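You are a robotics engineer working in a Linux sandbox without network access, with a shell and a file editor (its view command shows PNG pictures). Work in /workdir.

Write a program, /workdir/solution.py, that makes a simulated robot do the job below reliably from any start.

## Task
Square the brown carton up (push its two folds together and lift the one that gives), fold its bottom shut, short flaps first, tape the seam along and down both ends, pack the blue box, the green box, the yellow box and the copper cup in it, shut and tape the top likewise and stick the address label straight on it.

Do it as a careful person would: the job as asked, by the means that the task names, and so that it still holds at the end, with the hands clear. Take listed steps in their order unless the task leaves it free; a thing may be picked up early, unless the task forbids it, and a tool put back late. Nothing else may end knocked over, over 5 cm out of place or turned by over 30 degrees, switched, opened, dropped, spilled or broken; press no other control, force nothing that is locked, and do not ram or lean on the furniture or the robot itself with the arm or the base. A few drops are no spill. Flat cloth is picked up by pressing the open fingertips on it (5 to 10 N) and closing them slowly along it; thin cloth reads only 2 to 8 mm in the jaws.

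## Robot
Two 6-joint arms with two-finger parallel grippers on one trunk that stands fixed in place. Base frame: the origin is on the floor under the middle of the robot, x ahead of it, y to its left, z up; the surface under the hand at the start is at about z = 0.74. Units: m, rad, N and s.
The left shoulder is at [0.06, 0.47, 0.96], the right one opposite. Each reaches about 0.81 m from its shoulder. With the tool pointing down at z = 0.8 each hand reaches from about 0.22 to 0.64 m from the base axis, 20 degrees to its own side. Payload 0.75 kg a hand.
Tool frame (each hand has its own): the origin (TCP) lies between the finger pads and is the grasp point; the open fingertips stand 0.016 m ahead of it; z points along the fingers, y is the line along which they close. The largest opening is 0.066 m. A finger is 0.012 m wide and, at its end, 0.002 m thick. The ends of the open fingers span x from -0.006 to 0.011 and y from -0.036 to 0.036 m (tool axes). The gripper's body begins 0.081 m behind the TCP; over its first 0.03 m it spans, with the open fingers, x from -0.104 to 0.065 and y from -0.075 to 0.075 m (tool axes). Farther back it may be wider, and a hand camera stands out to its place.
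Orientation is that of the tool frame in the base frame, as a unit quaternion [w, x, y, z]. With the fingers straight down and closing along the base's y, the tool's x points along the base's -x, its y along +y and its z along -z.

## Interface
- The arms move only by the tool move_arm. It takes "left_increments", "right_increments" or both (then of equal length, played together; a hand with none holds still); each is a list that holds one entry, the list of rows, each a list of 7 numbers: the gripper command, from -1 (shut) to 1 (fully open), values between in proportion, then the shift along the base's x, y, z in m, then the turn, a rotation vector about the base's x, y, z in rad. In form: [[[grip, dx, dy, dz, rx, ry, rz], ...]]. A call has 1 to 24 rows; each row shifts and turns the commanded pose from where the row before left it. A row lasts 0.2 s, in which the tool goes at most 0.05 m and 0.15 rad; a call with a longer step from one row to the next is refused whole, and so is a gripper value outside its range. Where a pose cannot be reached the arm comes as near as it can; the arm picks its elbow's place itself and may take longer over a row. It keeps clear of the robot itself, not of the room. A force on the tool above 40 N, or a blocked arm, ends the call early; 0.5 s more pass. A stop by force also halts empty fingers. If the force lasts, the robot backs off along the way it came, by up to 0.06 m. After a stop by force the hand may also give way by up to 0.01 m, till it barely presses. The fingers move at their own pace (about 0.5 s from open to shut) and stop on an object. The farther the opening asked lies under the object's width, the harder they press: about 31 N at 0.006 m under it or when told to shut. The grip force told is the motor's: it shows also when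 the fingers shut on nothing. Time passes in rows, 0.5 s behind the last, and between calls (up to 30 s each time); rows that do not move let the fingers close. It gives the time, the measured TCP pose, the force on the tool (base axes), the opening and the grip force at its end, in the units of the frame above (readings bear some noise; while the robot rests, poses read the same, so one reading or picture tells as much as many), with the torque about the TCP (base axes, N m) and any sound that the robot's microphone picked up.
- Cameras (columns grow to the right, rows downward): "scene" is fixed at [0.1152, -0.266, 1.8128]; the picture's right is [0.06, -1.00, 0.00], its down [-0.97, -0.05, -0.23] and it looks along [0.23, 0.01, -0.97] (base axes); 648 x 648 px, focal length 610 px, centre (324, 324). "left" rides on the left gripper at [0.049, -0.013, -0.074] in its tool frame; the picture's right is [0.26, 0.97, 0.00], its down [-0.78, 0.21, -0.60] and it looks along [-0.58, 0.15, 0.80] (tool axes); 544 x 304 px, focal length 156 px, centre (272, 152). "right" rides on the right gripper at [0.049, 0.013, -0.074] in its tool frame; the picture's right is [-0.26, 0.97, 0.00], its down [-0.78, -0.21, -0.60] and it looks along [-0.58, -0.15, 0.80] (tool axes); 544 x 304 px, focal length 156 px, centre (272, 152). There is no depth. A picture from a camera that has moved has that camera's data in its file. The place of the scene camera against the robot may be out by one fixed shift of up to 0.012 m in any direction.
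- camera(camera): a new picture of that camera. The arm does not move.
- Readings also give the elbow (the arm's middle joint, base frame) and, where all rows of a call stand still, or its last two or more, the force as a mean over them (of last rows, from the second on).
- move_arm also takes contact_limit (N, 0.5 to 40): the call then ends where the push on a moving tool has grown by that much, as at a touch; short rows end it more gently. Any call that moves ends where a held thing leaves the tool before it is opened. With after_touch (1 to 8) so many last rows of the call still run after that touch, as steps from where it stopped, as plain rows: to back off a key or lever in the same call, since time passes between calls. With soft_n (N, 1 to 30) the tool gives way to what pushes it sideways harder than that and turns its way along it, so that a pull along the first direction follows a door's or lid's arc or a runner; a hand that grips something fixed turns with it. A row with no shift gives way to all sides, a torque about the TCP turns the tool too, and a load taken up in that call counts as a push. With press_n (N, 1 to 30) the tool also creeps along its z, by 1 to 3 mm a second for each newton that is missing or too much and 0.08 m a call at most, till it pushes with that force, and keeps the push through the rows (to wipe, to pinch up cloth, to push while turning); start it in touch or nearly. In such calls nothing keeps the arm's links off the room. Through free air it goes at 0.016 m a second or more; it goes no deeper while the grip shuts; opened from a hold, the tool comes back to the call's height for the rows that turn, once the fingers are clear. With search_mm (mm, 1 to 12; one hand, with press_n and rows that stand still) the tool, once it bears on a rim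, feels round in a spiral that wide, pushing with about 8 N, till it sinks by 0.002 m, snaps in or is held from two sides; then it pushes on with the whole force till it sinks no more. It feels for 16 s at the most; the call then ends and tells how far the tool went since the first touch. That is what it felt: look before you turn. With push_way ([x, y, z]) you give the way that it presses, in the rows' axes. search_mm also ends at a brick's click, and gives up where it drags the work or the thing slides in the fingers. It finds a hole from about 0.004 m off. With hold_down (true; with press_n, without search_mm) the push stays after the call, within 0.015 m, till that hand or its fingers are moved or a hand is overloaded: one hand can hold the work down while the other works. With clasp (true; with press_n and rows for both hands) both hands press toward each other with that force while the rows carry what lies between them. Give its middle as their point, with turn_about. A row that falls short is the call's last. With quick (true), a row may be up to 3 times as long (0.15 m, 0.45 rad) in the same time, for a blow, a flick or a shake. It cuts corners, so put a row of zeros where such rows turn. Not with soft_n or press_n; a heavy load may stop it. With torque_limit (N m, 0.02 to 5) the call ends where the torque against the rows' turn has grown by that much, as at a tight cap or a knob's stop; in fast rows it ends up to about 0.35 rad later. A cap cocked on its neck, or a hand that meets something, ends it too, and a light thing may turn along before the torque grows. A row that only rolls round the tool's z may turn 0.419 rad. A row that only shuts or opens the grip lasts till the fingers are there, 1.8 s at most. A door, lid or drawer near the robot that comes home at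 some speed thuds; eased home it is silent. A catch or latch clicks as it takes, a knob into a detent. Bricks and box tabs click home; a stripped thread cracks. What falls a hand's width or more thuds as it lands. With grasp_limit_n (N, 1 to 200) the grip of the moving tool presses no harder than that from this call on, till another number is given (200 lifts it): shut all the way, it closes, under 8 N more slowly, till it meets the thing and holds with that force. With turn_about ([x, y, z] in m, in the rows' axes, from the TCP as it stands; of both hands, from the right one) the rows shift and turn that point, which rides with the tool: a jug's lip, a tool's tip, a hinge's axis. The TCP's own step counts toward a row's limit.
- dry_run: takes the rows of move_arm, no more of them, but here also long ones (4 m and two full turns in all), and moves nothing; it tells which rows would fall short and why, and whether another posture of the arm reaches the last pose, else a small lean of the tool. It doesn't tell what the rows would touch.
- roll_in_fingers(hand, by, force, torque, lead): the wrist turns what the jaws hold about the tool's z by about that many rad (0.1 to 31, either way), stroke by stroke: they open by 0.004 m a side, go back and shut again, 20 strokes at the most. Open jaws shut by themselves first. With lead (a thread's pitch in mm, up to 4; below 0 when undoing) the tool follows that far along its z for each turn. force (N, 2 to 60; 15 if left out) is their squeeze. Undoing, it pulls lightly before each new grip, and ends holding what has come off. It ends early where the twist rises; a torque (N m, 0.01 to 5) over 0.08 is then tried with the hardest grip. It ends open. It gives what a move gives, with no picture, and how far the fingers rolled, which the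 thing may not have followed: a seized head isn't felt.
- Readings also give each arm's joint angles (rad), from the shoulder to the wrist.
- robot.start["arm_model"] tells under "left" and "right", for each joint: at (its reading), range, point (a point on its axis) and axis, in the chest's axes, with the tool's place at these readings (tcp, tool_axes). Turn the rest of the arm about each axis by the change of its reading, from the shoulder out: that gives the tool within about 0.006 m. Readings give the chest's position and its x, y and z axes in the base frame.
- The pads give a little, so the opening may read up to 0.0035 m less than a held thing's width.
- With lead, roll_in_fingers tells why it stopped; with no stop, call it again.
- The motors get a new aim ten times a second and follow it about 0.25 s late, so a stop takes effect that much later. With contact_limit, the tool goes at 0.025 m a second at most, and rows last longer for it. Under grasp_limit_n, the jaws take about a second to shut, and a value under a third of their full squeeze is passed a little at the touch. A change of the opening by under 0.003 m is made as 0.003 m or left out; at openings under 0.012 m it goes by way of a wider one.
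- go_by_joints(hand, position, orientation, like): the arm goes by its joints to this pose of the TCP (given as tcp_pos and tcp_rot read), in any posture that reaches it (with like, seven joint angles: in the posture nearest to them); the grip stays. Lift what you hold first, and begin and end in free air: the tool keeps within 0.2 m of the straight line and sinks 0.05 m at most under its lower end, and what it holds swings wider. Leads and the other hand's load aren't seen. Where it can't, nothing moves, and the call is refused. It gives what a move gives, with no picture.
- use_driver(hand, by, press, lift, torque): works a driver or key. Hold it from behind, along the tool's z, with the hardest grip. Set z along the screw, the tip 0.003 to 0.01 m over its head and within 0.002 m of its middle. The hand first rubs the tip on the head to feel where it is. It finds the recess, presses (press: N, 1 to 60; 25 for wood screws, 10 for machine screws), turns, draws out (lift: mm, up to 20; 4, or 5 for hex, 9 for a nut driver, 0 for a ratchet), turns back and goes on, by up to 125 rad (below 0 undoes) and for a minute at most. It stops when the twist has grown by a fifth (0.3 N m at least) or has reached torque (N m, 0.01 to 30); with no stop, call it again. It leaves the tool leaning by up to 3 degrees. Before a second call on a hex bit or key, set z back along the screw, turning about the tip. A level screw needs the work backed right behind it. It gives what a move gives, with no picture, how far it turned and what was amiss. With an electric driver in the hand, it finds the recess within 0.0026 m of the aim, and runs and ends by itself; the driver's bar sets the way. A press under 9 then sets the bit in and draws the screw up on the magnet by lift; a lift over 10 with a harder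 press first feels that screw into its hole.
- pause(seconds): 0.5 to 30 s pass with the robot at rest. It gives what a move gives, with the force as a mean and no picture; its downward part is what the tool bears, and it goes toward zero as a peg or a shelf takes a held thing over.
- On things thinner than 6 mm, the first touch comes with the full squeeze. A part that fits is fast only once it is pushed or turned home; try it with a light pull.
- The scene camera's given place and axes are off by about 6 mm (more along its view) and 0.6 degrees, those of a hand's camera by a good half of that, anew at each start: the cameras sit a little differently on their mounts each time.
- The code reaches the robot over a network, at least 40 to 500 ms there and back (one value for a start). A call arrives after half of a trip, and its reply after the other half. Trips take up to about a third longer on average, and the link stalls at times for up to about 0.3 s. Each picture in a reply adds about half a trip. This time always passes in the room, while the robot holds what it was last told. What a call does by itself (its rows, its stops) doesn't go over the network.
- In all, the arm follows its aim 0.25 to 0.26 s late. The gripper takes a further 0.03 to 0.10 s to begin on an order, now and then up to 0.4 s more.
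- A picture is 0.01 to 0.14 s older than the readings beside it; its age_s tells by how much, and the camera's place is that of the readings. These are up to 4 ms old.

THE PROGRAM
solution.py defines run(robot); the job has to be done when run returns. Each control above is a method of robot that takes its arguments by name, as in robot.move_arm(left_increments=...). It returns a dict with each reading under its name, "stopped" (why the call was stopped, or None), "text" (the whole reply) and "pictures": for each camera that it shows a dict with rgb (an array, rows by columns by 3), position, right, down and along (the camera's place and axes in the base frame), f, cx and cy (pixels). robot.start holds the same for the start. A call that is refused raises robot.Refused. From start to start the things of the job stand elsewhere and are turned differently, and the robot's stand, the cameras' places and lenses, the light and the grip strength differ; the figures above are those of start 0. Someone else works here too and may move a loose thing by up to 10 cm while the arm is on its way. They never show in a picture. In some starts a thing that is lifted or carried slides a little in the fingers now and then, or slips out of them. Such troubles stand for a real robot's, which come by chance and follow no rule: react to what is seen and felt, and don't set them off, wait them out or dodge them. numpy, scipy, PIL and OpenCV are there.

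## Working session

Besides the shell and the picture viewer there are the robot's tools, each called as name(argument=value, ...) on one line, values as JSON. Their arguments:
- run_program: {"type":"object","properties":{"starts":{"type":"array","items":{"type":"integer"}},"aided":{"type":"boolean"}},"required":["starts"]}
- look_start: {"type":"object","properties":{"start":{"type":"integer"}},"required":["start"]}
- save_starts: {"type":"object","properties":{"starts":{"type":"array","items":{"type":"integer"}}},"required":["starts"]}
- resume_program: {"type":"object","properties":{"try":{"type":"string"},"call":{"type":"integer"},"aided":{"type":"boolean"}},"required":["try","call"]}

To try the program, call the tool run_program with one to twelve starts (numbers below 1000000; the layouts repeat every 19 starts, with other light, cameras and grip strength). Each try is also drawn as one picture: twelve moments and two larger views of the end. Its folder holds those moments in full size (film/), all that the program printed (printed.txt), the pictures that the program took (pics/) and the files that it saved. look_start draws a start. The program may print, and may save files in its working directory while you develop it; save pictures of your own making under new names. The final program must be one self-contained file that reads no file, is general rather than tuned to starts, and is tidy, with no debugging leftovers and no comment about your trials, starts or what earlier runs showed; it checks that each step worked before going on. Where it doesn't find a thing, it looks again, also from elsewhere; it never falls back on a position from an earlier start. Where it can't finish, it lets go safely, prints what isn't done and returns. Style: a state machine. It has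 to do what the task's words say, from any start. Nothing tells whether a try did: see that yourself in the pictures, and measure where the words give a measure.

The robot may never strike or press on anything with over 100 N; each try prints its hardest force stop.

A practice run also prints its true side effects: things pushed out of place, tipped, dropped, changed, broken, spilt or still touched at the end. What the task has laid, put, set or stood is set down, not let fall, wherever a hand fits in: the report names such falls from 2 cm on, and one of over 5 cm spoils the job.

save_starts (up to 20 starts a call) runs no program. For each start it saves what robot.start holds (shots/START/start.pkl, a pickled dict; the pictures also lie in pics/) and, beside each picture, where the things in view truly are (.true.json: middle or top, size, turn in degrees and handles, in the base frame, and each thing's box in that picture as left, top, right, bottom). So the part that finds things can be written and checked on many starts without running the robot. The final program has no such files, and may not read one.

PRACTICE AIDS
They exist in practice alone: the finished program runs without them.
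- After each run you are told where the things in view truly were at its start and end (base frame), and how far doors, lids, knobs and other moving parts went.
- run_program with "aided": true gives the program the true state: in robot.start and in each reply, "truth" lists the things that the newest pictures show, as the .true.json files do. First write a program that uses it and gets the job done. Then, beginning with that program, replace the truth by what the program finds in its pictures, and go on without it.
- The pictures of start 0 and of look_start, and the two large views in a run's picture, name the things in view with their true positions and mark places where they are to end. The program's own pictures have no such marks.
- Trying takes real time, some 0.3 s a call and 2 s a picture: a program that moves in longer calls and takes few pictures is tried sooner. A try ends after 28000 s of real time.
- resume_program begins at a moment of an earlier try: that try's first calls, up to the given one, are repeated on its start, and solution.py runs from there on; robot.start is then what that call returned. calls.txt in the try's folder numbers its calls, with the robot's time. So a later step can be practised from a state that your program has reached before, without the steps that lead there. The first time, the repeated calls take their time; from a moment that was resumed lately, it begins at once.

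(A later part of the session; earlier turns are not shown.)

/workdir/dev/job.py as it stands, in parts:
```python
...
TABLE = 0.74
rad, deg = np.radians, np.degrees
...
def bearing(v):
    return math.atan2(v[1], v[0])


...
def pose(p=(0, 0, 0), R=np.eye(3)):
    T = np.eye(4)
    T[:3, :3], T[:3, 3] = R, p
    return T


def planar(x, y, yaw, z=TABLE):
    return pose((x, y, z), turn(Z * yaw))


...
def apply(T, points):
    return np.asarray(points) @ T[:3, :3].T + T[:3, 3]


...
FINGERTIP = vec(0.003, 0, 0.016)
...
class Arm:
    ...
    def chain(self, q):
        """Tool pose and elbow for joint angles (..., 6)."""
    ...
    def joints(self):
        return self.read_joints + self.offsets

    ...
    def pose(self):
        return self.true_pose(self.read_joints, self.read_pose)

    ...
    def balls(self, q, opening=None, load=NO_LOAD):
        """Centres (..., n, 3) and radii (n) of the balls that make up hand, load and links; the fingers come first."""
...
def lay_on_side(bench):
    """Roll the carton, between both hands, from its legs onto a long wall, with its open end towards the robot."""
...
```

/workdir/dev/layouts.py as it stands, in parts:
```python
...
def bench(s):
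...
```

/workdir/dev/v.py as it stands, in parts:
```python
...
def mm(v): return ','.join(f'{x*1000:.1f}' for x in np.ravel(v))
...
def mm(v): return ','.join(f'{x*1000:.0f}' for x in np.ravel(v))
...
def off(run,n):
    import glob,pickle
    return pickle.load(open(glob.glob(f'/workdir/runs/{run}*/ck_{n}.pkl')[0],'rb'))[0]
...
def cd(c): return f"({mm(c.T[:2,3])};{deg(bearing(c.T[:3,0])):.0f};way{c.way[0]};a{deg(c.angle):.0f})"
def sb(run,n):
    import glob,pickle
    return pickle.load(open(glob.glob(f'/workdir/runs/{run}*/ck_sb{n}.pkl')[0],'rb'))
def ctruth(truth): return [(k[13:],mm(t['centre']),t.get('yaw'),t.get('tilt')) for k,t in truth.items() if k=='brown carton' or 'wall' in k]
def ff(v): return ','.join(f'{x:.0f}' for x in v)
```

```bash
cd /workdir; cat > /tmp/a.py <<'E'
from v import *
for run,n in (('171_start133',739),('171_start133',780),('171_start133',821),('171_start133',948),('171_start142',681)):
    j,n,tr,views=sb(run,n)
    b=j.body; c=j.bench.carton
    print(run,n,cd(c),ctruth(tr)[:1], 'goal',mm(c.last_move[1][:2,3]),'%.0f'%deg(bearing(c.last_move[1][:3,0])),'edge',mm([j.bench.near_edge]))
    for a in b.arms:
        cen,r=a.balls(a.joints); low=cen[:,2]-r-TABLE; i=low.argmin()
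        print('  ',a.side,'q',ff(deg(a.joints)),'off',ff(deg(a.offsets)),'tip',mm(a.tip),'z',a.pose[:3,2],'F',ff(a.force),'lowest',i,mm([low[i]]),mm(cen[i]), 'elbow',mm(a.chain(a.joints)[1]))
E
tools/py /tmp/a.py; grep -h "clasp [0-9]" runs/171*/log.txt | cut -c1-220; sed -n 287,340p dev/h.py
```

```text
171_start133 739 (372,-229;-39;way0;a87) [('', '323,-299,866', -37.0, 90)] goal 390,-230 -45 edge 188
   left q 82,37,86,77,-32,-132 off 2,0,0,-6,-0,-0 tip 264,-156,923 z [ 0.63 -0.7  -0.35] F 3,-14,-4 lowest 17 145 211,-103,896 elbow 92,240,1164
   right q -13,41,95,65,109,-138 off 0,0,-1,-1,2,4 tip 433,-362,913 z [-0.31  0.95 -0.05] F -8,2,2 lowest 46 116 449,-462,869 elbow 297,-520,1143
171_start133 780 (367,-236;-37;way0;a87) [('', '328,-302,869', -36.0, 90)] goal 390,-230 -45 edge 188
   left q 82,49,68,92,-36,-152 off 2,0,0,-6,-0,-0 tip 282,-194,892 z [ 0.68 -0.63 -0.38] F -3,10,1 lowest 15 116 245,-161,864 elbow 97,204,1112
   right q -12,43,99,63,109,-146 off 0,0,-1,-1,2,4 tip 407,-355,894 z [-0.36  0.93 -0.01] F 9,-2,-3 lowest 46 93 429,-451,846 elbow 303,-517,1136
171_start133 821 (371,-239;-37;way0;a87) [('', '326,-299,866', -33.0, 90)] goal 390,-230 -45 edge 188
   left q 83,48,67,91,-32,-148 off 2,0,0,-6,-0,-0 tip 263,-210,907 z [ 0.62 -0.69 -0.37] F -1,9,-0 lowest 17 130 211,-156,881 elbow 93,205,1116
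   right q -11,41,101,65,107,-143 off 0,0,-1,-1,2,4 tip 408,-345,896 z [-0.33  0.94 -0.02] F 5,-2,-0 lowest 46 98 425,-444,851 elbow 300,-513,1143
171_start133 948 (374,-239;-33;way0;a87) [('', '332,-316,866', -27.0, 90)] goal 390,-230 -45 edge 188
   left q 88,49,65,96,-43,-152 off 2,0,0,-6,-0,-0 tip 230,-202,897 z [ 0.69 -0.61 -0.38] F 2,-16,-5 lowest 17 122 174,-152,873 elbow 70,199,1108
   right q -13,49,84,64,114,-139 off 0,0,-1,-1,2,4 tip 453,-373,896 z [-0.38  0.92 -0.01] F -8,3,4 lowest 46 95 478,-469,848 elbow 321,-524,1106
171_start142 681 (391,-243;-33;way0;a90) [('', '348,-307,866', -38.0, 90)] goal 350,-110 -75 edge 200
   left q 83,47,62,98,-44,-156 off -1,-1,0,2,-0,1 tip 299,-184,946 z [ 0.77 -0.55 -0.33] F 2,-16,-3 lowest 17 166 238,-141,917 elbow 95,212,1118
   right q -9,43,81,52,106,-137 off 0,-0,0,-1,-1,-2 tip 454,-367,894 z [-0.45  0.83 -0.34] F -11,2,2 lowest 46 128 495,-469,881 elbow 305,-507,1138
    clasp 7:20/-27 7:21/-25
    clasp 5:24/-31
    clasp 5:25/-31 1:39/-32
    clasp 5:30/-32
    clasp 5:28/-32
    clasp 7:5/-30
    clasp 6:19/-20 7:22/-18 4:22/-21 4:22/-18 2:27/-21 1:26/-20 1:26/-18 [24,32,26] 1:25/-18 1:25/-18 [32,38,34] 3:19/-18 1:20/-19 [40,44,42] 2:12/-21 2:15/-19 [52,54,55] 2:16/-19 1:13/-19 1:15/-20 1:21/-18 1:22/-18 1:22
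    clasp 6:19/-29 7:12/-27 4:17/-29 1:21/-28 1:21/-28 1:28/-29 1:28/-29 [24,25,24] 1:25/-29 1:24/-28 [32,34,33] 1:25/-28 1:23/-27 [40,41,40] 2:10/-30 1:13/-30 [52,53,53] 1:15/-29 4:22/-28 1:12/-29 1:14/-29 1:15/-29 1:19
    clasp 4:27/-28
    clasp 7:19/-25 7:23/-24 4:22/-27 6:16/-24 5:22/-24 1:26/-23 1:25/-23 1:21/-23 1:20/-23 [26,23,27] 1:19/-23 2:15/-23 [33,31,34] 2:21/-24 1:22/-24 [40,44,41] 2:19/-25 1:24/-25 [52,55,54] 1:23/-24 1:24/-24 1:25/-24 1:25
    clasp 7:23/-22 7:22/-21 5:28/-25 2:24/-21 1:22/-23 1:26/-24 1:24/-24 [24,23,20] 1:26/-24 1:27/-23 [32,32,28] 4:18/-22 1:21/-25 [40,39,35] 2:13/-24 1:13/-23 [52,48,47] 1:12/-23 1:22/-22 1:22/-23 1:20/-23 1:20/-23 1:20
    clasp 7:21/-25 7:20/-25 4:16/-26 2:21/-24 1:21/-24 1:23/-24 1:24/-24 [25,21,20] 1:23/-24 1:22/-24 [33,30,29] 2:23/-22 1:21/-24 [42,37,37] 2:14/-25 1:13/-25 [54,48,49] 1:18/-24 1:25/-23 1:25/-23 1:24/-24 1:25/-24 1:25
    clasp 7:20/-24 7:21/-25 5:18/-26 2:25/-23 1:20/-23 1:24/-24 1:26/-25 [24,28,25] 1:25/-25 5:21/-25 [32,37,33] 1:22/-26 1:23/-26 [40,45,41] 2:13/-27 1:17/-26 [52,54,54] 1:17/-25 1:16/-24 1:16/-24 1:16/-24 3:21/-24 2:26
    clasp 7:19/-24 7:20/-24 5:16/-26 2:21/-23 1:18/-25 1:25/-26 1:26/-25 [24,25,24] 1:25/-25 1:22/-24 [32,34,33] 3:17/-24 1:19/-26 [40,42,40] 2:14/-26 1:16/-26 [52,54,53] 1:16/-25 1:16/-24 1:17/-24 1:21/-24 1:21/-24 1:21
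    clasp 7:19/-17 7:20/-15 4:19/-18 5:20/-16 2:27/-19 1:28/-17 1:27/-16 [24,26,25] 5:22/-17 2:25/-17 [32,35,34] 1:27/-15 1:26/-14 [40,43,43] 2:14/-19 1:16/-17 [52,54,55] 1:19/-16 1:19/-16 1:21/-16 3:25/-16 2:19/-17 1:27
    clasp 7:20/-16 2:24/-17 1:21/-17 1:23/-18 1:26/-19 1:28/-19 1:27/-19 1:28/-18 1:27/-18 [26,26,28] 5:18/-18 1:23/-20 [33,34,34] 1:21/-19 1:22/-19 [40,40,41] 2:16/-20 1:15/-20 [52,53,53] 1:19/-19 1:18/-18 1:19/-18 1:22
    clasp 6:20/-24 6:21/-23 4:14/-25 4:23/-23 1:21/-25 [20,16,16] 1:23/-25 1:23/-24 [30,26,27] 5:22/-24 1:20/-25 [40,37,37] 2:12/-25 1:15/-24 [53,49,50] 1:13/-24 1:18/-24 1:22/-23 1:21/-23 1:20/-24 1:22/-24 1:20/-25 1:20
            try: sd(b,arm,it,T)
            finally: Body.grip=g
        J.set_down=down
        try: pk(bench,item)
        finally: J.set_down=sd
    Body.clasp=clasp; Bench.seen_near=seen; J.clasp_and_lead=led; J.pack=pack
_full=full
def full(robot,*a,**k): quiet_logs(); _full(robot,*a,**k)
def clasp_fine(j,pics=()):
    """after each call of a clasp: both tips (along, across, up) in the true carton's frame, forces, the carton's rise and tilt"""
    b=j.body; w=j.bench; lead=J.clasp_and_lead; pl=Body.play; k=[0]
    def true_T():
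        Tt=b.robot.truth; P={n:vec(*Tt[n]['centre']) for n in Tt if n.startswith('brown') and 'centre' in Tt[n]}
        return P
    def led(bench,plan,path):
        F=np.linalg.inv(planar(*path[0][:2,3],bearing(path[0][:3,0]),path[0][2,3])); c0={}
        log('held',*[f"{a.side[0]} z{ff(100*F[:3,:3]@plan[a].poses[1][:3,2])} y{ff(100*F[:3,:3]@plan[a].poses[1][:3,1])}" for a in b.arms])
        def play(s,tracks,**o):
            r=pl(s,tracks,**o)
            if o.get('clasp'):
                P=true_T(); c0.update({n:p for n,p in P.items() if n not in c0}); d=lambda n:mm(F[:3,:3]@(P[n]-c0[n])) if n in P else '-'
                log(k[0],s.robot.n,*[f"{a.side[0]}({mm(apply(F,a.tip))}) F{ff(F[:3,:3]@a.force)}" for a in b.arms],'| f',d('brown carton'),'l',d('brown carton left wall'),'r',d('brown carton right wall'),'t',s.robot.truth['brown carton']['tilt'])
                if k[0] in pics: shot(b,f'k{k[0]}'); shot(b,f'r{k[0]}','right'); shot(b,f'l{k[0]}','left')
                k[0]+=1
            return r
        Body.play=play
        try: lead(bench,plan,path); log('OK')
        except Setback as e: log('SETBACK',e)
        raise SystemExit
    J.clasp_and_lead=led
def clasp_slip(j):
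    """after each clasp step: where each pad is on the true end wall (across, up; from the first), nominal and true tilt"""
    b=j.body; cl=Body.clasp; lead=J.clasp_and_lead; out=[]
    def led(bench,plan,path):
        own=Solids(bench.carton.shape()); pads={}
        for a,c in plan.items():
            G=np.linalg.inv(path[0])@c.poses[1]; pads[a]=min([FINGERTIP+Y*s*.033 for s in(1,-1)],key=lambda p:own.distance(apply(G,p)[None])[0])
        def clasp(s,goals,*a):
            n=s.robot.n
            try: cl(s,goals,*a)
            finally:
                T=s.robot.truth; P={k:vec(*T['brown carton'+k]['centre']) for k in('',' left wall',' right wall')}; o=[]
                mid=(P[' left wall']+P[' right wall'])/2; ex=unit(P[' left wall']-P[' right wall']); ey=P['']-mid; ey=unit(ey-ex*(ey@ex)); R=np.array([ex,ey,np.cross(ex,ey)])
                G=goals[b.left]@np.linalg.inv(np.linalg.inv(path[0])@plan[b.left].poses[1])
                out.append('%d:%.0f/%d '%(s.robot.n-n,deg(tilt_of(G)),abs(T['brown carton']['tilt']-90))+' '.join(mm((R@(apply(x.pose,pads[x])-mid))[1:]) for x in b.arms)+' F%.0f'%max(np.linalg.norm(x.force) for x in b.arms))
        Body.clasp=clasp
        try: lead(bench,plan,path); log('OK')
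        except Setback as e: log('SETBACK',e)
        log(' | '.join(out[::2])); shot(b,'after'); log('goal',mm(path[-1][:3,3]),'end',mm(true_carton(b,path[-1].copy())[:3,3]))
        raise SystemExit
    J.clasp_and_lead=led
Arm.route_failed=False
```

```bash
cd /workdir; ls runs/171_start133/pics | tail -30 | tr '\n' ' '; cat > /tmp/a.py <<'E'
from v import *
import job as J
for run,n in (('171_start133',701),('171_start133',747),('171_start142',None),('171_start137',None),('171_start140',None),('171_start144',None),('171_start146',None),('171_start148',None),('171_start149',None),('171_start150',None),('171_start151',None)):
    import glob,re
    L=open(f'/workdir/runs/{run}/log.txt').read().splitlines()
    if n is None:
        i=[k for k,l in enumerate(L) if 'clasp_and_lead' in l][0]
        n=[int(l.split()[0]) for l in L[:i] if re.match(r'\d+ pack',l)][-1]
    j=off(run,n); w=j.bench
    def led(bench,plan,path):
        F=np.linalg.inv(planar(*path[0][:2,3],bearing(path[0][:3,0]),path[0][2,3]))
        print(run,n,cd(w.carton),'goal',mm(path[-1][:2,3]),'%.0f'%deg(bearing(path[-1][:3,0])),len(path), 'edge',mm([w.near_edge]))
        for a,c in plan.items():
            T=F@c.poses[1]
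            pads=[apply(T,FINGERTIP+Y*s*.033) for s in (1,-1)]
            print('  ',a.side,'z',ff(100*T[:3,2]),'y',ff(100*T[:3,1]),'pads',mm(pads[0]),'|',mm(pads[1]),'q',ff(deg(c.joints[1])),'->',ff(deg(c.joints[3])),'sc %.2f'%c.score)
    J.clasp_and_lead=led; J.clear_one=lambda *a:False
    J.lay_on_side(w)
E
time tools/py /tmp/a.py
```

```text
812_scene.json 812_scene.png 825_scene.json 825_scene.png 839_scene.json 839_scene.png 854_scene.json 854_scene.png 866_scene.json 866_scene.png 880_scene.json 880_scene.png 895_scene.json 895_scene.png 906_scene.json 906_scene.png 922_scene.json 922_scene.png 937_scene.json 937_scene.png 949_scene.json 949_scene.png 965_scene.json 965_scene.png 980_scene.json 980_scene.png 993_scene.json 993_scene.png 994_scene.json 994_scene.png 171_start133 701 (372,-229;-39;way0;a87) goal 390,-230 -45 12 edge 188
   left z 92,-14,-36 y 39,22,90 pads -84,-30,81 | -110,-45,22 q 82,44,72,87,-31,-147 -> 79,39,79,78,-27,-132 sc 0.70
   right z -82,57,0 y -57,-82,-0 pads 79,-99,22 | 117,-45,22 q -12,42,104,66,105,-150 -> -10,36,104,67,103,-137 sc 0.54
171_start133 747 (372,-229;-39;way0;a87) goal 390,-230 -45 12 edge 188
   left z 92,-14,-36 y 39,22,90 pads -84,-30,81 | -110,-45,22 q 82,44,72,87,-31,-147 -> 79,39,79,78,-27,-132 sc 0.70
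   right z -82,57,0 y -57,-82,-0 pads 79,-99,22 | 117,-45,22 q -12,42,104,66,105,-150 -> -10,36,104,67,103,-137 sc 0.54
171_start142 655 (391,-243;-33;way0;a90) goal 350,-110 -75 13 edge 200
   left z 93,-10,-36 y 37,24,90 pads -89,-29,81 | -113,-45,22 q 83,56,50,104,-42,-163 -> 81,47,64,96,-36,-149 sc 0.51
   right z -80,50,-34 y -53,-85,-0 pads 80,-102,16 | 115,-46,16 q -9,39,91,53,100,-140 -> -6,35,91,52,100,-130 sc 0.90
171_start137 776 (367,-213;-40;way0;a88) goal 390,-200 -45 12 edge 184
   left z 92,-14,-36 y 38,22,90 pads -85,-30,81 | -110,-45,22 q 82,42,77,84,-32,-143 -> 79,36,84,75,-27,-128 sc 0.90
   right z -91,40,10 y -41,-88,-24 pads 89,-103,6 | 117,-45,22 q -8,49,96,64,114,-163 -> -6,43,96,66,112,-151 sc 0.48
171_start140 747 (377,-215;-36;way0;a87) goal 390,-200 -45 12 edge 232
   left z 93,5,-36 y -36,26,-90 pads -109,-45,22 | -85,-62,81 q 86,54,53,103,-50,-11 -> 84,46,65,100,-44,0 sc 0.30
   right z -82,58,0 y 58,82,0 pads 118,-45,22 | 80,-99,22 q -8,45,99,67,106,32 -> -6,39,99,67,103,44 sc 0.67
171_start144 601 (354,-202;-38;way0;a88) goal 410,-200 -55 12 edge 196
   left z 92,-12,-36 y 38,23,90 pads -86,-30,81 | -111,-45,22 q 84,42,78,85,-35,-142 -> 81,36,85,76,-31,-128 sc 0.72
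   right z -83,55,-0 y -55,-83,0 pads 79,-100,22 | 115,-45,22 q -7,41,108,68,102,-152 -> -5,35,108,69,100,-139 sc 1.00
171_start146 690 (369,-235;-39;way0;a89) goal 390,-230 -45 12 edge 192
   left z 92,-12,-36 y 38,23,90 pads -87,-30,81 | -112,-45,22 q 83,47,68,91,-34,-151 -> 80,41,76,83,-29,-137 sc 0.74
   right z -84,55,-0 y -55,-84,0 pads 79,-100,22 | 115,-45,22 q -12,43,103,65,106,-149 -> -10,37,102,66,104,-137 sc 0.36
171_start148 792 (368,-196;-34;way0;a87) goal 390,-200 -45 12 edge 188
   left z 92,-15,-36 y 39,22,90 pads -84,-30,81 | -109,-45,22 q 84,43,75,88,-37,-145 -> 81,37,83,80,-33,-130 sc 0.86
   right z -82,58,0 y -58,-82,-0 pads 80,-99,22 | 117,-45,22 q -6,45,99,68,105,-147 -> -4,39,99,69,103,-135 sc 0.41
171_start149 689 (378,-221;-39;way0;a88) goal 450,-230 -55 12 edge 280
   left z 92,-13,-36 y 38,23,90 pads -85,-30,81 | -111,-45,22 q 81,44,73,87,-32,-146 -> 78,39,80,77,-27,-131 sc 0.32
   right z -91,40,10 y 41,88,24 pads 116,-45,22 | 89,-103,6 q -8,53,90,63,116,19 -> -7,48,91,65,114,30 sc 0.30
171_start150 630 (368,-210;-39;way0;a89) goal 390,-230 -45 13 edge 192
   left z 92,-12,-36 y 38,23,90 pads -86,-30,81 | -111,-45,22 q 82,42,78,84,-33,-142 -> 80,37,83,77,-29,-131 sc 0.79
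   right z -92,39,10 y 40,89,24 pads 115,-45,22 | 89,-104,6 q -7,51,94,64,114,17 -> -6,46,94,66,113,28 sc 0.38
171_start151 604 (358,-221;-38;way0;a89) goal 410,-200 -55 11 edge 196
   left z 93,-11,-36 y 38,24,90 pads -88,-29,81 | -113,-45,22 q 85,45,71,91,-37,-148 -> 81,37,82,79,-30,-129 sc 0.65
   right z -84,54,-0 y -54,-84,0 pads 79,-101,22 | 114,-45,22 q -10,42,105,65,106,-151 -> -7,35,105,66,102,-135 sc 0.30
real	1m43.511s
user	1m41.622s
sys	0m2.072s
```

```bash
cd /workdir; grep -n "fetch_gun" -A45 runs/171_start139/log.txt | cut -c1-230 | head -75; grep -n "def pick" -A14 dev/h.py
```

```text
33:473 fetch_gun
34-487 tape
35-   look 502 59,-134,57 ln-0 tl1 sw48 true y -131 (c -5,2,1) aside 0
36-   look 506 143,2,47 ln-9 tl1 sw48 true y 6 (c -5,4,1) aside 0
37-   look 511 134,-4,-49 ln-26 tl-3 sw47 true y 8 (c -5,6,2) aside 0
38-    517 ['heard: rip']
39-   look 537 144,-21,-7 ln-24 tl-3 sw41 true y -20 (c -6,2,1) aside 9
40-    547 ['heard: snap']
41-  SETBACK 548 the tape has parted ['tape', 'up_the_wall', 'twist_on', 'rips']
42-  ! 557 move_arm  ['right hand out of reach, approached as far as the arm can: row 1 (row 1: the arm is stretched; short by 0.015 m and 0.0 rad)']
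43-557 return_gun
44-  ! 562 move_arm stopped in row 7 (right hand): the force on the tool passed its limit at 40 N (the reading []
45-  SETBACK 562 a move was stopped ['return_gun', 'lay_gun', 'travel', 'go']
46-  ! 565 move_arm  ['right hand out of reach, approached as far as the arm can: row 1 (row 1: the arm is stretched; short by 0.005 m and 0.0 rad)']
47-  ! 566 move_arm  ['right hand out of reach, approached as far as the arm can: row 1 (row 1: the arm is stretched; short by 0.014 m and 0.0 rad)']
48-566 return_gun
49-  ! 567 move_arm stopped in row 8 (right hand): the arm was blocked; the commanded pose is now the measured []
50-  SETBACK 567 a move was stopped ['return_gun', 'lay_gun', 'travel', 'go']
51-  ! 570 move_arm  ['right hand out of reach, approached as far as the arm can: row 1 (row 1: the arm is stretched; short by 0.005 m and 0.0 rad)']
52-  ! 571 move_arm  ['right hand out of reach, approached as far as the arm can: row 1 (row 1: the arm is stretched; short by 0.014 m and 0.0 rad)']
53-571 return_gun
54-  ! 572 move_arm  ['right hand out of reach, approached as far as the arm can: row 3 (row 3: the arm is stretched; short by 0.009 m and 0.017 rad)']
55-  SETBACK 572 a move was stopped ['return_gun', 'lay_gun', 'travel', 'go']
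56-  ! 575 move_arm  ['right hand out of reach, approached as far as the arm can: row 1 (row 1: the arm is stretched; short by 0.007 m and 0.0 rad)']
57-  ! 576 move_arm  ['right hand out of reach, approached as far as the arm can: row 1 (row 1: the arm is stretched; short by 0.013 m and 0.0 rad)']
58-576 return_gun
59-  ! 577 move_arm  ['right hand out of reach, approached as far as the arm can: row 6 (row 6: the arm is stretched; short by 0.013 m and 0.052 rad)']
60-  SETBACK 577 a move was stopped ['return_gun', 'lay_gun', 'travel', 'go']
61-  ! 580 move_arm  ['right hand out of reach, approached as far as the arm can: row 1 (row 1: the arm is stretched; short by 0.006 m and 0.0 rad)']
62-  ! 581 move_arm  ['right hand out of reach, approached as far as the arm can: row 1 (row 1: the arm is stretched; short by 0.014 m and 0.0 rad)']
63-581 return_gun
64-  ! 582 move_arm stopped in row 11 (right hand): the force on the tool passed its limit at 40 N (the readin []
65-  SETBACK 582 a move was stopped ['return_gun', 'lay_gun', 'travel', 'go']
66-  ! 585 move_arm  ['right hand out of reach, approached as far as the arm can: row 1 (row 1: the arm is stretched; short by 0.007 m and 0.0 rad)']
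67-  ! 586 move_arm  ['right hand out of reach, approached as far as the arm can: row 1 (row 1: the arm is stretched; short by 0.015 m and 0.0 rad)']
68-586 return_gun
69-  ! 587 move_arm  ['right hand out of reach, approached as far as the arm can: row 6 (row 6: the arm is stretched; short by 0.011 m and 0.035 rad)']
70-  SETBACK 587 a move was stopped ['return_gun', 'lay_gun', 'travel', 'go']
71-588 END return_gun cart(13,-14;2) labe(-1,3;1) blue(2,4;-1) gree(0,3;1) yell(-1,1;1) copp(-1,2;-77) leaf(7,4;-2)
72-589  address(400,307,815)y-93t0 blue(554,274,756)y91t0 copper(222,193,761)y-90t0 green(292,347,754)y179t0 yellow(293,277,752)y-1t0
73-real 834 s
191:def pick(robot,*cands):
192-    """the (run, call) among the candidates whose clock matches this resume"""
193-    import glob
194-    def t(c):
195-        for l in open(glob.glob(f'/workdir/runs/{c[0]}*/calls.txt')[0]):
196-            p=l.split()
197-            if p and p[0].rstrip(':.')==str(c[1]): return float(re.findall(r'[\d.]+',l)[1])
198-    return min(cands,key=lambda c:abs(t(c)-robot.start['clock']))
199-
200-def patch(j):
201-    for k,v in dict(trued=0,steps_done=1).items(): vars(j).setdefault(k,v)
202-    w=j.bench; vars(w).setdefault('eye',w.cameras[None].given[:3,3])
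203-    for a in j.body.arms:
204-        if vars(a).get('home') is None: a.home=choose_home(a,w.eye)
205-def strip_log():
```

```bash
cd /workdir; for s in 137 140 142 144 145 146 148 149 150 151; do echo "== $s"; grep -A9 -E "^[0-9]+ tape$" runs/171_start$s/log.txt | cut -c1-120 | tr '\n' '|' | sed 's/   */ /g; s/heard: //g; s/ aside 0//g' | cut -c1-900; echo; done
```

```text
== 137
466 tape| look 482 63,-138,57 ln1 tl-1 sw46 true y -136 (c -6,2,-2)| look 486 140,1,47 ln-10 tl1 sw46 true y 2 (c -4,1,-1)| look 491 131,-4,-49 ln-26 tl-2 sw45 true y -2 (c -2,-1,-0)| 497 ['rip']| 499 ['rip']| look 505 144,5,32 ln-19 tl2 sw47 true y 4 (c -4,0,-0)| look 512 98,1,13 ln-7 tl1 sw46 true y -3 (c -5,-2,-1)| 513 ['rip']| look 516 79,1,13 ln-5 tl0 sw45 true y -3 (c -5,-2,-1)|--|632 tape| look 651 63,-137,61 ln1 tl-1 sw44 true y -135 (c -3,2,-2)| look 655 144,4,53 ln-9 tl1 sw44 true y 7 (c -6,5,-0)| look 660 131,-4,-48 ln-27 tl1 sw43 true y -4 (c -4,1,-0)| 667 ['rip']| 669 ['rip']| look 675 143,-1,32 ln-19 tl0 sw42 true y -1 (c -4,1,-1)| look 681 99,6,13 ln-6 tl3 sw43 true y -0 (c -6,-1,-1)| 682 ['rip']| look 685 77,5,13 ln-5 tl1 sw43 true y -0 (c -6,-1,-1)|--|1345 tape| look 1361 65,-131,49 ln1 tl-1 sw46 true y -130 (c -8,-0,-0)| look 1365 142,7,51 ln-9 tl3 sw47 true y -4 (c -5,

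== 140
553 tape| look 568 61,-133,55 ln1 tl1 sw47 true y -131 (c -5,1,-0)| look 572 144,3,50 ln-9 tl1 sw47 true y 7 (c -5,2,0)| look 577 131,-2,-51 ln-26 tl-0 sw46 true y 1 (c -4,2,1)| 583 ['rip']| 585 ['rip']| look 591 142,7,33 ln-19 tl2 sw48 true y 7 (c -5,0,1)| look 598 103,1,11 ln-5 tl0 sw47 true y 6 (c -6,2,0)| 599 ['rip']| look 602 76,2,11 ln-6 tl1 sw47 true y 6 (c -7,2,1)|--|1335 tape| look 1348 62,-130,48 ln0 tl0 sw46 true y -131 (c -6,0,1)| look 1352 144,-1,50 ln-9 tl-0 sw45 true y 4 (c -5,2,0)| look 1357 136,2,-47 ln-26 tl1 sw45 true y 2 (c -5,-1,1)| 1365 ['rip']| 1367 ['rip']| look 1373 139,-1,32 ln-20 tl-0 sw45 true y -1 (c -6,-1,0)| look 1380 101,6,12 ln-6 tl2 sw45 true y 5 (c -6,-1,0)| 1381 ['rip']| look 1384 78,2,11 ln-5 tl0 sw44 true y 2 (c -6,-1,-0)|

== 142
466 tape| look 481 58,-136,54 ln0 tl0 sw47 true y -135 (c 0,1,2)| look 485 144,4,47 ln-9 tl2 sw47 true y 2 (c 0,-1,2)| look 490 135,-1,-50 ln-25 tl0 sw47 true y -5 (c 0,-3,1)| 498 ['rip']| 500 ['rip']| look 506 145,11,26 ln-18 tl3 sw49 true y 4 (c 2,-5,4)| look 512 93,2,13 ln-8 tl0 sw49 true y 4 (c -2,-0,-1)| 513 ['rip']| look 516 76,5,12 ln-5 tl2 sw50 true y 2 (c -1,-1,-0)|--|1289 tape| look 1305 60,-128,50 ln-0 tl0 sw47 true y -128 (c 3,1,3)| look 1309 140,-0,47 ln-10 tl-0 sw46 true y 2 (c 2,2,2)| look 1313 139,1,-48 ln-24 tl1 sw46 true y 1 (c -0,1,1)| 1321 ['rip']| 1323 ['rip']| look 1329 145,6,26 ln-18 tl1 sw48 true y 7 (c 0,2,2)| 1333 ['rip']| look 1336 94,1,13 ln-8 tl-1 sw46 true y 1 (c -1,-1,-1)| look 1340 78,3,12 ln-5 tl1 sw46 true y 2 (c -2,-2,0)|--|1483 tape| look 1497 58,-133,51 ln-0 tl-0 sw47 true y -135 (c 2,-0,2)| look 1501 139,-1,48 ln-10 tl-0 sw46 true y -2 (c 2,-1,2)| lo

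== 144
448 tape| look 464 63,-121,54 ln1 tl3 sw48 true y -124 (c -4,-2,1)| look 468 142,-10,50 ln-10 tl-1 sw46 true y -3 (c -3,3,2)| look 473 134,0,-51 ln-26 tl-0 sw45 true y 8 (c -3,3,1)| 477 ['rip']| 479 ['rip']| look 485 146,-2,30 ln-18 tl1 sw46 true y 5 (c -3,3,1)| look 492 96,1,9 ln-7 tl0 sw45 true y 7 (c -4,3,2)| 493 ['rip']| look 496 77,-0,10 ln-5 tl0 sw45 true y 7 (c -4,3,2)|--|1193 tape| look 1209 58,-136,51 ln-1 tl-1 sw46 true y -132 (c -4,1,-1)| look 1213 145,3,49 ln-9 tl1 sw46 true y 6 (c -3,0,1)| look 1218 136,1,-47 ln-25 tl1 sw46 true y -0 (c -3,-2,1)| 1222 ['rip']| 1224 ['rip']| look 1230 146,5,31 ln-18 tl1 sw47 true y 4 (c -3,-2,1)| look 1237 101,4,10 ln-6 tl1 sw46 true y 4 (c -4,-1,1)| 1238 ['rip']| look 1241 78,2,10 ln-5 tl0 sw45 true y 2 (c -3,-1,1)|

== 145
514 tape| look 531 63,-130,56 ln1 tl0 sw41 true y -135 (c -4,-2,0)| look 535 140,-2,46 ln-10 tl0 sw40 true y -3 (c -4,-1,1)| look 540 134,-2,-49 ln-26 tl1 sw40 true y -7 (c -2,-3,1)| 545 ['rip']| 547 ['rip']| look 553 144,1,31 ln-19 tl-0 sw40 true y -2 (c -4,-2,1)| look 560 99,-0,11 ln-6 tl0 sw40 true y -1 (c -4,0,1)| 561 ['rip, rip']| look 564 75,2,11 ln-6 tl1 sw39 true y 1 (c -3,0,1)|

== 146
515 tape| look 530 63,-138,56 ln1 tl-0 sw46 true y -130 (c -3,4,-0)| look 534 140,6,49 ln-10 tl2 sw48 true y 6 (c -3,1,0)| look 539 135,2,-51 ln-25 tl1 sw48 true y 1 (c -4,-0,1)| 545 ['rip']| 547 ['rip']| look 553 142,4,34 ln-19 tl1 sw48 true y -0 (c -3,-3,1)| look 559 98,4,11 ln-6 tl1 sw48 true y -1 (c -4,-3,0)| 560 ['rip']| look 563 76,2,11 ln-6 tl1 sw48 true y -1 (c -4,-2,1)|--|1307 tape| look 1323 64,-133,50 ln0 tl-1 sw45 true y -131 (c -3,1,-0)| look 1327 145,7,52 ln-9 tl3 sw47 true y 4 (c -3,-2,1)| look 1332 136,-3,-47 ln-25 tl-1 sw46 true y -4 (c -2,-1,1)| 1338 ['rip']| 1340 ['rip']| look 1346 145,5,32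 ln-18 tl1 sw46 true y 3 (c -4,-1,-0)| look 1353 98,6,11 ln-7 tl2 sw46 true y 2 (c -4,-2,0)| 1354 ['rip, rip']| look 1357 76,0,11 ln-6 tl0 sw45 true y -3 (c -4,-1,1)|

== 148
620 tape| look 636 59,-136,55 ln-0 tl-0 sw47 true y -133 (c -3,0,0)| look 640 145,-1,49 ln-9 tl0 sw46 true y 9 (c -7,4,2)| look 645 134,1,-50 ln-25 tl-1 sw46 true y 10 (c -6,4,2)| 649 ['rip']| 651 ['rip, rip']| look 657 142,-5,31 ln-19 tl-1 sw45 true y 2 (c -6,3,2)| look 664 95,-2,12 ln-6 tl0 sw44 true y 6 (c -6,3,1)| 665 ['rip']| look 668 78,0,12 ln-5 tl1 sw44 true y 8 (c -6,3,1)|--|1430 tape| look 1446 63,-123,48 ln0 tl2 sw46 true y -125 (c -8,-1,-0)| look 1450 144,4,54 ln-10 tl2 sw47 true y 1 (c -7,-1,1)| look 1455 137,-1,-47 ln-25 tl-1 sw45 true y -1 (c -7,-2,2)| 1461 ['rip']| 1463 ['rip']| look 1469 141,4,34 ln-19 tl2 sw47 true y 0 (c -8,-2,0)| look 1476 99,-0,10 ln-6 tl-1 sw45 true y -1 (c -9,-1,2)| 1477 ['rip, rip']| look 1480 77,-0,11 ln-5 tl0 sw44 true y 2 (c -8,-1,2)|

== 149
548 tape| look 565 57,-145,56 ln-0 tl-2 sw44 true y -140 (c -5,4,0)| look 569 141,-1,48 ln-10 tl1 sw44 true y 5 (c -5,5,1)| look 574 134,1,-51 ln-26 tl0 sw44 true y 6 (c -5,4,1)| 578 ['rip']| 580 ['rip']| look 586 147,7,31 ln-18 tl1 sw45 true y 11 (c -6,4,1)| look 593 94,0,12 ln-7 tl1 sw44 true y 6 (c -7,4,1)| 594 ['rip']| look 597 75,2,12 ln-5 tl1 sw44 true y 7 (c -6,4,0)|--|1296 tape| look 1308 54,-132,37 ln-2 tl-1 sw46 true y -134 (c -5,0,0)| look 1312 139,0,40 ln-11 tl-1 sw46 true y 0 (c -5,-0,1)| look 1317 136,-1,-52 ln-25 tl-0 sw45 true y -0 (c -6,-0,1)| 1321 ['rip']| 1323 ['rip']| look 1329 145,2,33 ln-18 tl0 sw45 true y -0 (c -5,-2,1)| look 1336 95,1,12 ln-7 tl1 sw45 true y 1 (c -5,0,0)| 1337 ['rip']| look 1340 79,2,12 ln-5 tl1 sw44 true y 1 (c -5,-1,1)|

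== 150
480 tape| look 494 60,-131,52 ln1 tl-0 sw48 true y -131 (c -5,-0,0)| look 498 140,-7,45 ln-10 tl-2 sw46 true y -0 (c -4,3,2)| look 503 131,-3,-51 ln-26 tl-0 sw46 true y 2 (c -2,1,2)| 507 ['rip']| 509 ['rip']| look 515 149,3,30 ln-17 tl2 sw46 true y 4 (c -3,-0,1)| look 522 95,1,11 ln-7 tl1 sw46 true y 4 (c -4,1,0)| 523 ['rip']| look 526 76,1,11 ln-6 tl1 sw46 true y 3 (c -3,1,1)|--|1207 tape| look 1219 59,-134,39 ln-1 tl-2 sw48 true y -135 (c -4,-0,1)| look 1223 140,-9,39 ln-10 tl-2 sw46 true y -6 (c -4,2,2)| look 1228 137,-2,-51 ln-25 tl-1 sw46 true y 3 (c -3,2,2)| 1232 ['rip']| 1234 ['rip']| look 1240 148,7,31 ln-18 tl1 sw46 true y 11 (c -4,2,1)| 1244 ['rip']| look 1247 93,1,11 ln-8 tl-0 sw46 true y 8 (c -6,4,1)| look 1251 76,1,11 ln-5 tl-0 sw45 true y 10 (c -4,4,2)|

== 151
462 tape| look 480 62,-136,56 ln1 tl0 sw42 true y -144 (c 15,-8,-0)| look 484 143,1,48 ln-9 tl1 sw42 true y -8 (c 16,-7,1)| look 489 134,-1,-47 ln-26 tl-0 sw42 true y -10 (c 17,-10,0)| 497 ['rip']| 499 ['rip']| look 505 142,6,30 ln-19 tl1 sw43 true y 7 (c -0,-1,1)| look 511 97,2,12 ln-6 tl1 sw43 true y 1 (c -3,-1,0)| 512 ['rip']| look 515 78,2,12 ln-5 tl1 sw42 true y -1 (c -2,-1,0)|--|1197 tape| look 1215 65,-127,53 ln0 tl0 sw43 true y -130 (c -3,-2,0)| look 1219 144,-3,55 ln-9 tl-0 sw42 true y -2 (c -3,1,0)| look 1224 136,-1,-47 ln-25 tl-0 sw42 true y 1 (c -2,-0,1)| 1230 ['rip']| 1232 ['rip, rip']| look 1238 143,5,31 ln-19 tl1 sw43 true y 6 (c -1,1,1)| look 1244 99,3,11 ln-6 tl1 sw42 true y 2 (c -3,-1,0)| 1245 ['rip']| look 1248 78,2,11 ln-5 tl1 sw42 true y 2 (c -3,-0,1)|--|1372 tape| look 1388 62,-131,49 ln0 tl-1 sw46 true y -135 (c -1,-3,1)| look 1392 144,-2,50 ln-9 tl0 sw45 true y 0 
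```

```bash
cd /workdir; grep -n "fetch_gun" -A60 runs/171_start145/log.txt | cut -c1-260 | grep -v "heard: rip" | head -60; sed -n 615,630p runs/171_start145/calls.txt; cat runs/171_start145/printed.txt | tail -5
```

```text
34:501 fetch_gun
35-514 tape
36-   look 531 63,-130,56 ln1 tl0 sw41 true y -135 (c -4,-2,0) aside 0
37-   look 535 140,-2,46 ln-10 tl0 sw40 true y -3 (c -4,-1,1) aside 0
38-   look 540 134,-2,-49 ln-26 tl1 sw40 true y -7 (c -2,-3,1) aside 0
41-   look 553 144,1,31 ln-19 tl-0 sw40 true y -2 (c -4,-2,1) aside 0
42-   look 560 99,-0,11 ln-6 tl0 sw40 true y -1 (c -4,0,1) aside 0
44-   look 564 75,2,11 ln-6 tl1 sw39 true y 1 (c -3,0,1) aside 0
46-   look 568 50,-0,11 ln-5 tl-0 sw39 true y -0 (c -3,0,1) aside 0
48-   look 572 20,-0,11 ln-5 tl0 sw40 true y -0 (c -3,0,1) aside 0
49-   look 581 16,-2,13 ln-5 tl0 sw40 true y -3 (c -3,-0,-1) aside 0
51-   look 585 -9,-0,13 ln-5 tl0 sw40 true y -2 (c -4,-0,-1) aside 0
53-   look 589 -36,1,12 ln-5 tl0 sw40 true y -2 (c -3,-2,0) aside 0
55-   look 593 -70,-4,14 ln-6 tl-1 sw39 true y -6 (c -1,-1,-1) aside 0
57-   look 597 -94,-1,13 ln-5 tl-0 sw39 true y -1 (c -1,-1,0) aside 0
60-   look 605 -128,-2,28 ln73 tl1 sw38 true y -2 (c -2,-5,3) aside 0
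62-   look 613 -126,1,-27 ln69 tl0 sw38 true y -0 (c -1,-5,2) aside 0
63-    616 ['heard: snap']
64-618 return_gun
65-  ! 625 move_arm stopped in row 10 (right hand): the held thing left the tool; the commanded pose is now th []
66-    625 ['heard: thud']
67-  SETBACK 625 a move was stopped ['return_gun', 'lay_gun', 'travel', 'go']
68-630 check_tape
69-    636 seen C(355,-221) y-38 r0 a89/89 s90,90,0,0 l90,90,-6,3 [kb90 fb90 lb90 rb90] err cart(2,-1;-0)
70-   tape 0 scene ###########################
71-   tape 0 left ##################........
72-   tape 1 right #################.........
73-650 pack
74-    651 seen C(355,-221) y-38 r0 a89/89 s90,90,0,0 l90,90,-7,2 [kb90 fb90 lb90 rb90] err cart(2,-0;-0)
75-  > 651 clasp_and_lead
76-    clasp 7:21/-25 7:20/-25 4:16/-26 2:21/-24 1:21/-24 1:23/-24 1:24/-24 [25,21,20] 1:23/-24 1:22/-24 [33,30,29] 2:23/-22 1:21/-24 [42,37,37] 2:14/-25 1:13/-25 [54,48,49] 1:18/-24 1:25/-23 1:25/-23 1:24/-24 1:25/-24 1:25/-24 1:23/-23 1:25/-24
77-717 pack
78-    728 seen C(410,-225) y-55 r-90 a89/89 s90,90,0,0 l90,90,-5,2 [kb90 fb90 lb90 rb90] err cart(2,1;0)
79-  > 728 pinch_and_lead right
80-  refused 731 go_by_joints it found no way there; nothing moved
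81-759 pack
82-    764 seen C(398,-204) y-4 r180 a89/89 s90,90,0,0 l90,90,0,-4 [kb90 fb90 lb90 rb90] err cart(0,-2;1)
83-  > 764 take left blue box
84-786 pack
85-    791 seen C(398,-204) y-4 r180 a89/89 s90,90,0,0 l90,90,1,-4 [kb90 fb90 lb90 rb90] err cart(0,-3;1)
86-  > 791 take right blue box
87-     held F-4,-4,2 b(28,7,30;12)
88-     free b(26,10,15;7)
89-837 pack
90-    841 seen C(398,-204) y-4 r180 a89/89 s90,90,0,0 l90,90,1,-4 [kb90 fb90 lb90 rb90] err cart(0,-2;1)
91-  > 841 take left green box
92-866 pack
93-    871 seen C(398,-204) y-4 r180 a89/89 s90,90,0,0 l90,90,0,-4 [kb90 fb90 lb90 rb90] err cart(0,-2;1)
94-  > 871 take right green box
--
133:1271 fetch_gun
134:  SETBACK 1276 the tape gun is not where it was ['fetch_gun', 'take_gun', 'look_closely']
135-1285 check_flaps
136-1292 fold_long
137-    1330 seen C(395,-170) y-38 r180 a89/90 s90,90,90,90 l90,90,90,90 [kb90 kt53 fb90 ft53 lt88 rt88] err cart(-0,2;0)
138-  SETBACK 1330 the tape gun is not to be seen ['fold_long', 'refresh', 'refresh', 'hunt']
139-1336 check_flaps
140-1338 fold_long
141-    1374 seen C(395,-170) y-38 r180 a89/90 s90,90,90,90 l90,90,90,90 [kb90 kt53 fb90 ft53 lb90 lt88 rt88] err cart(-0,2;0)
142-  SETBACK 1374 the tape gun is not to be seen ['fold_long', 'refresh', 'refresh', 'hunt']
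615 835.8 s move_arm
616 841.1 s move_arm
617 845.9 s move_arm
618 847.5 s move_arm
619 848.7 s go_by_joints
620 849.9 s go_by_joints
621 851.0 s go_by_joints
622 852.2 s go_by_joints
623 857.7 s move_arm
624 863.0 s move_arm
625 866.1 s move_arm
626 866.3 s camera
627 867.9 s move_arm
628 869.1 s move_arm
629 870.2 s move_arm
630 871.4 s move_arm
```

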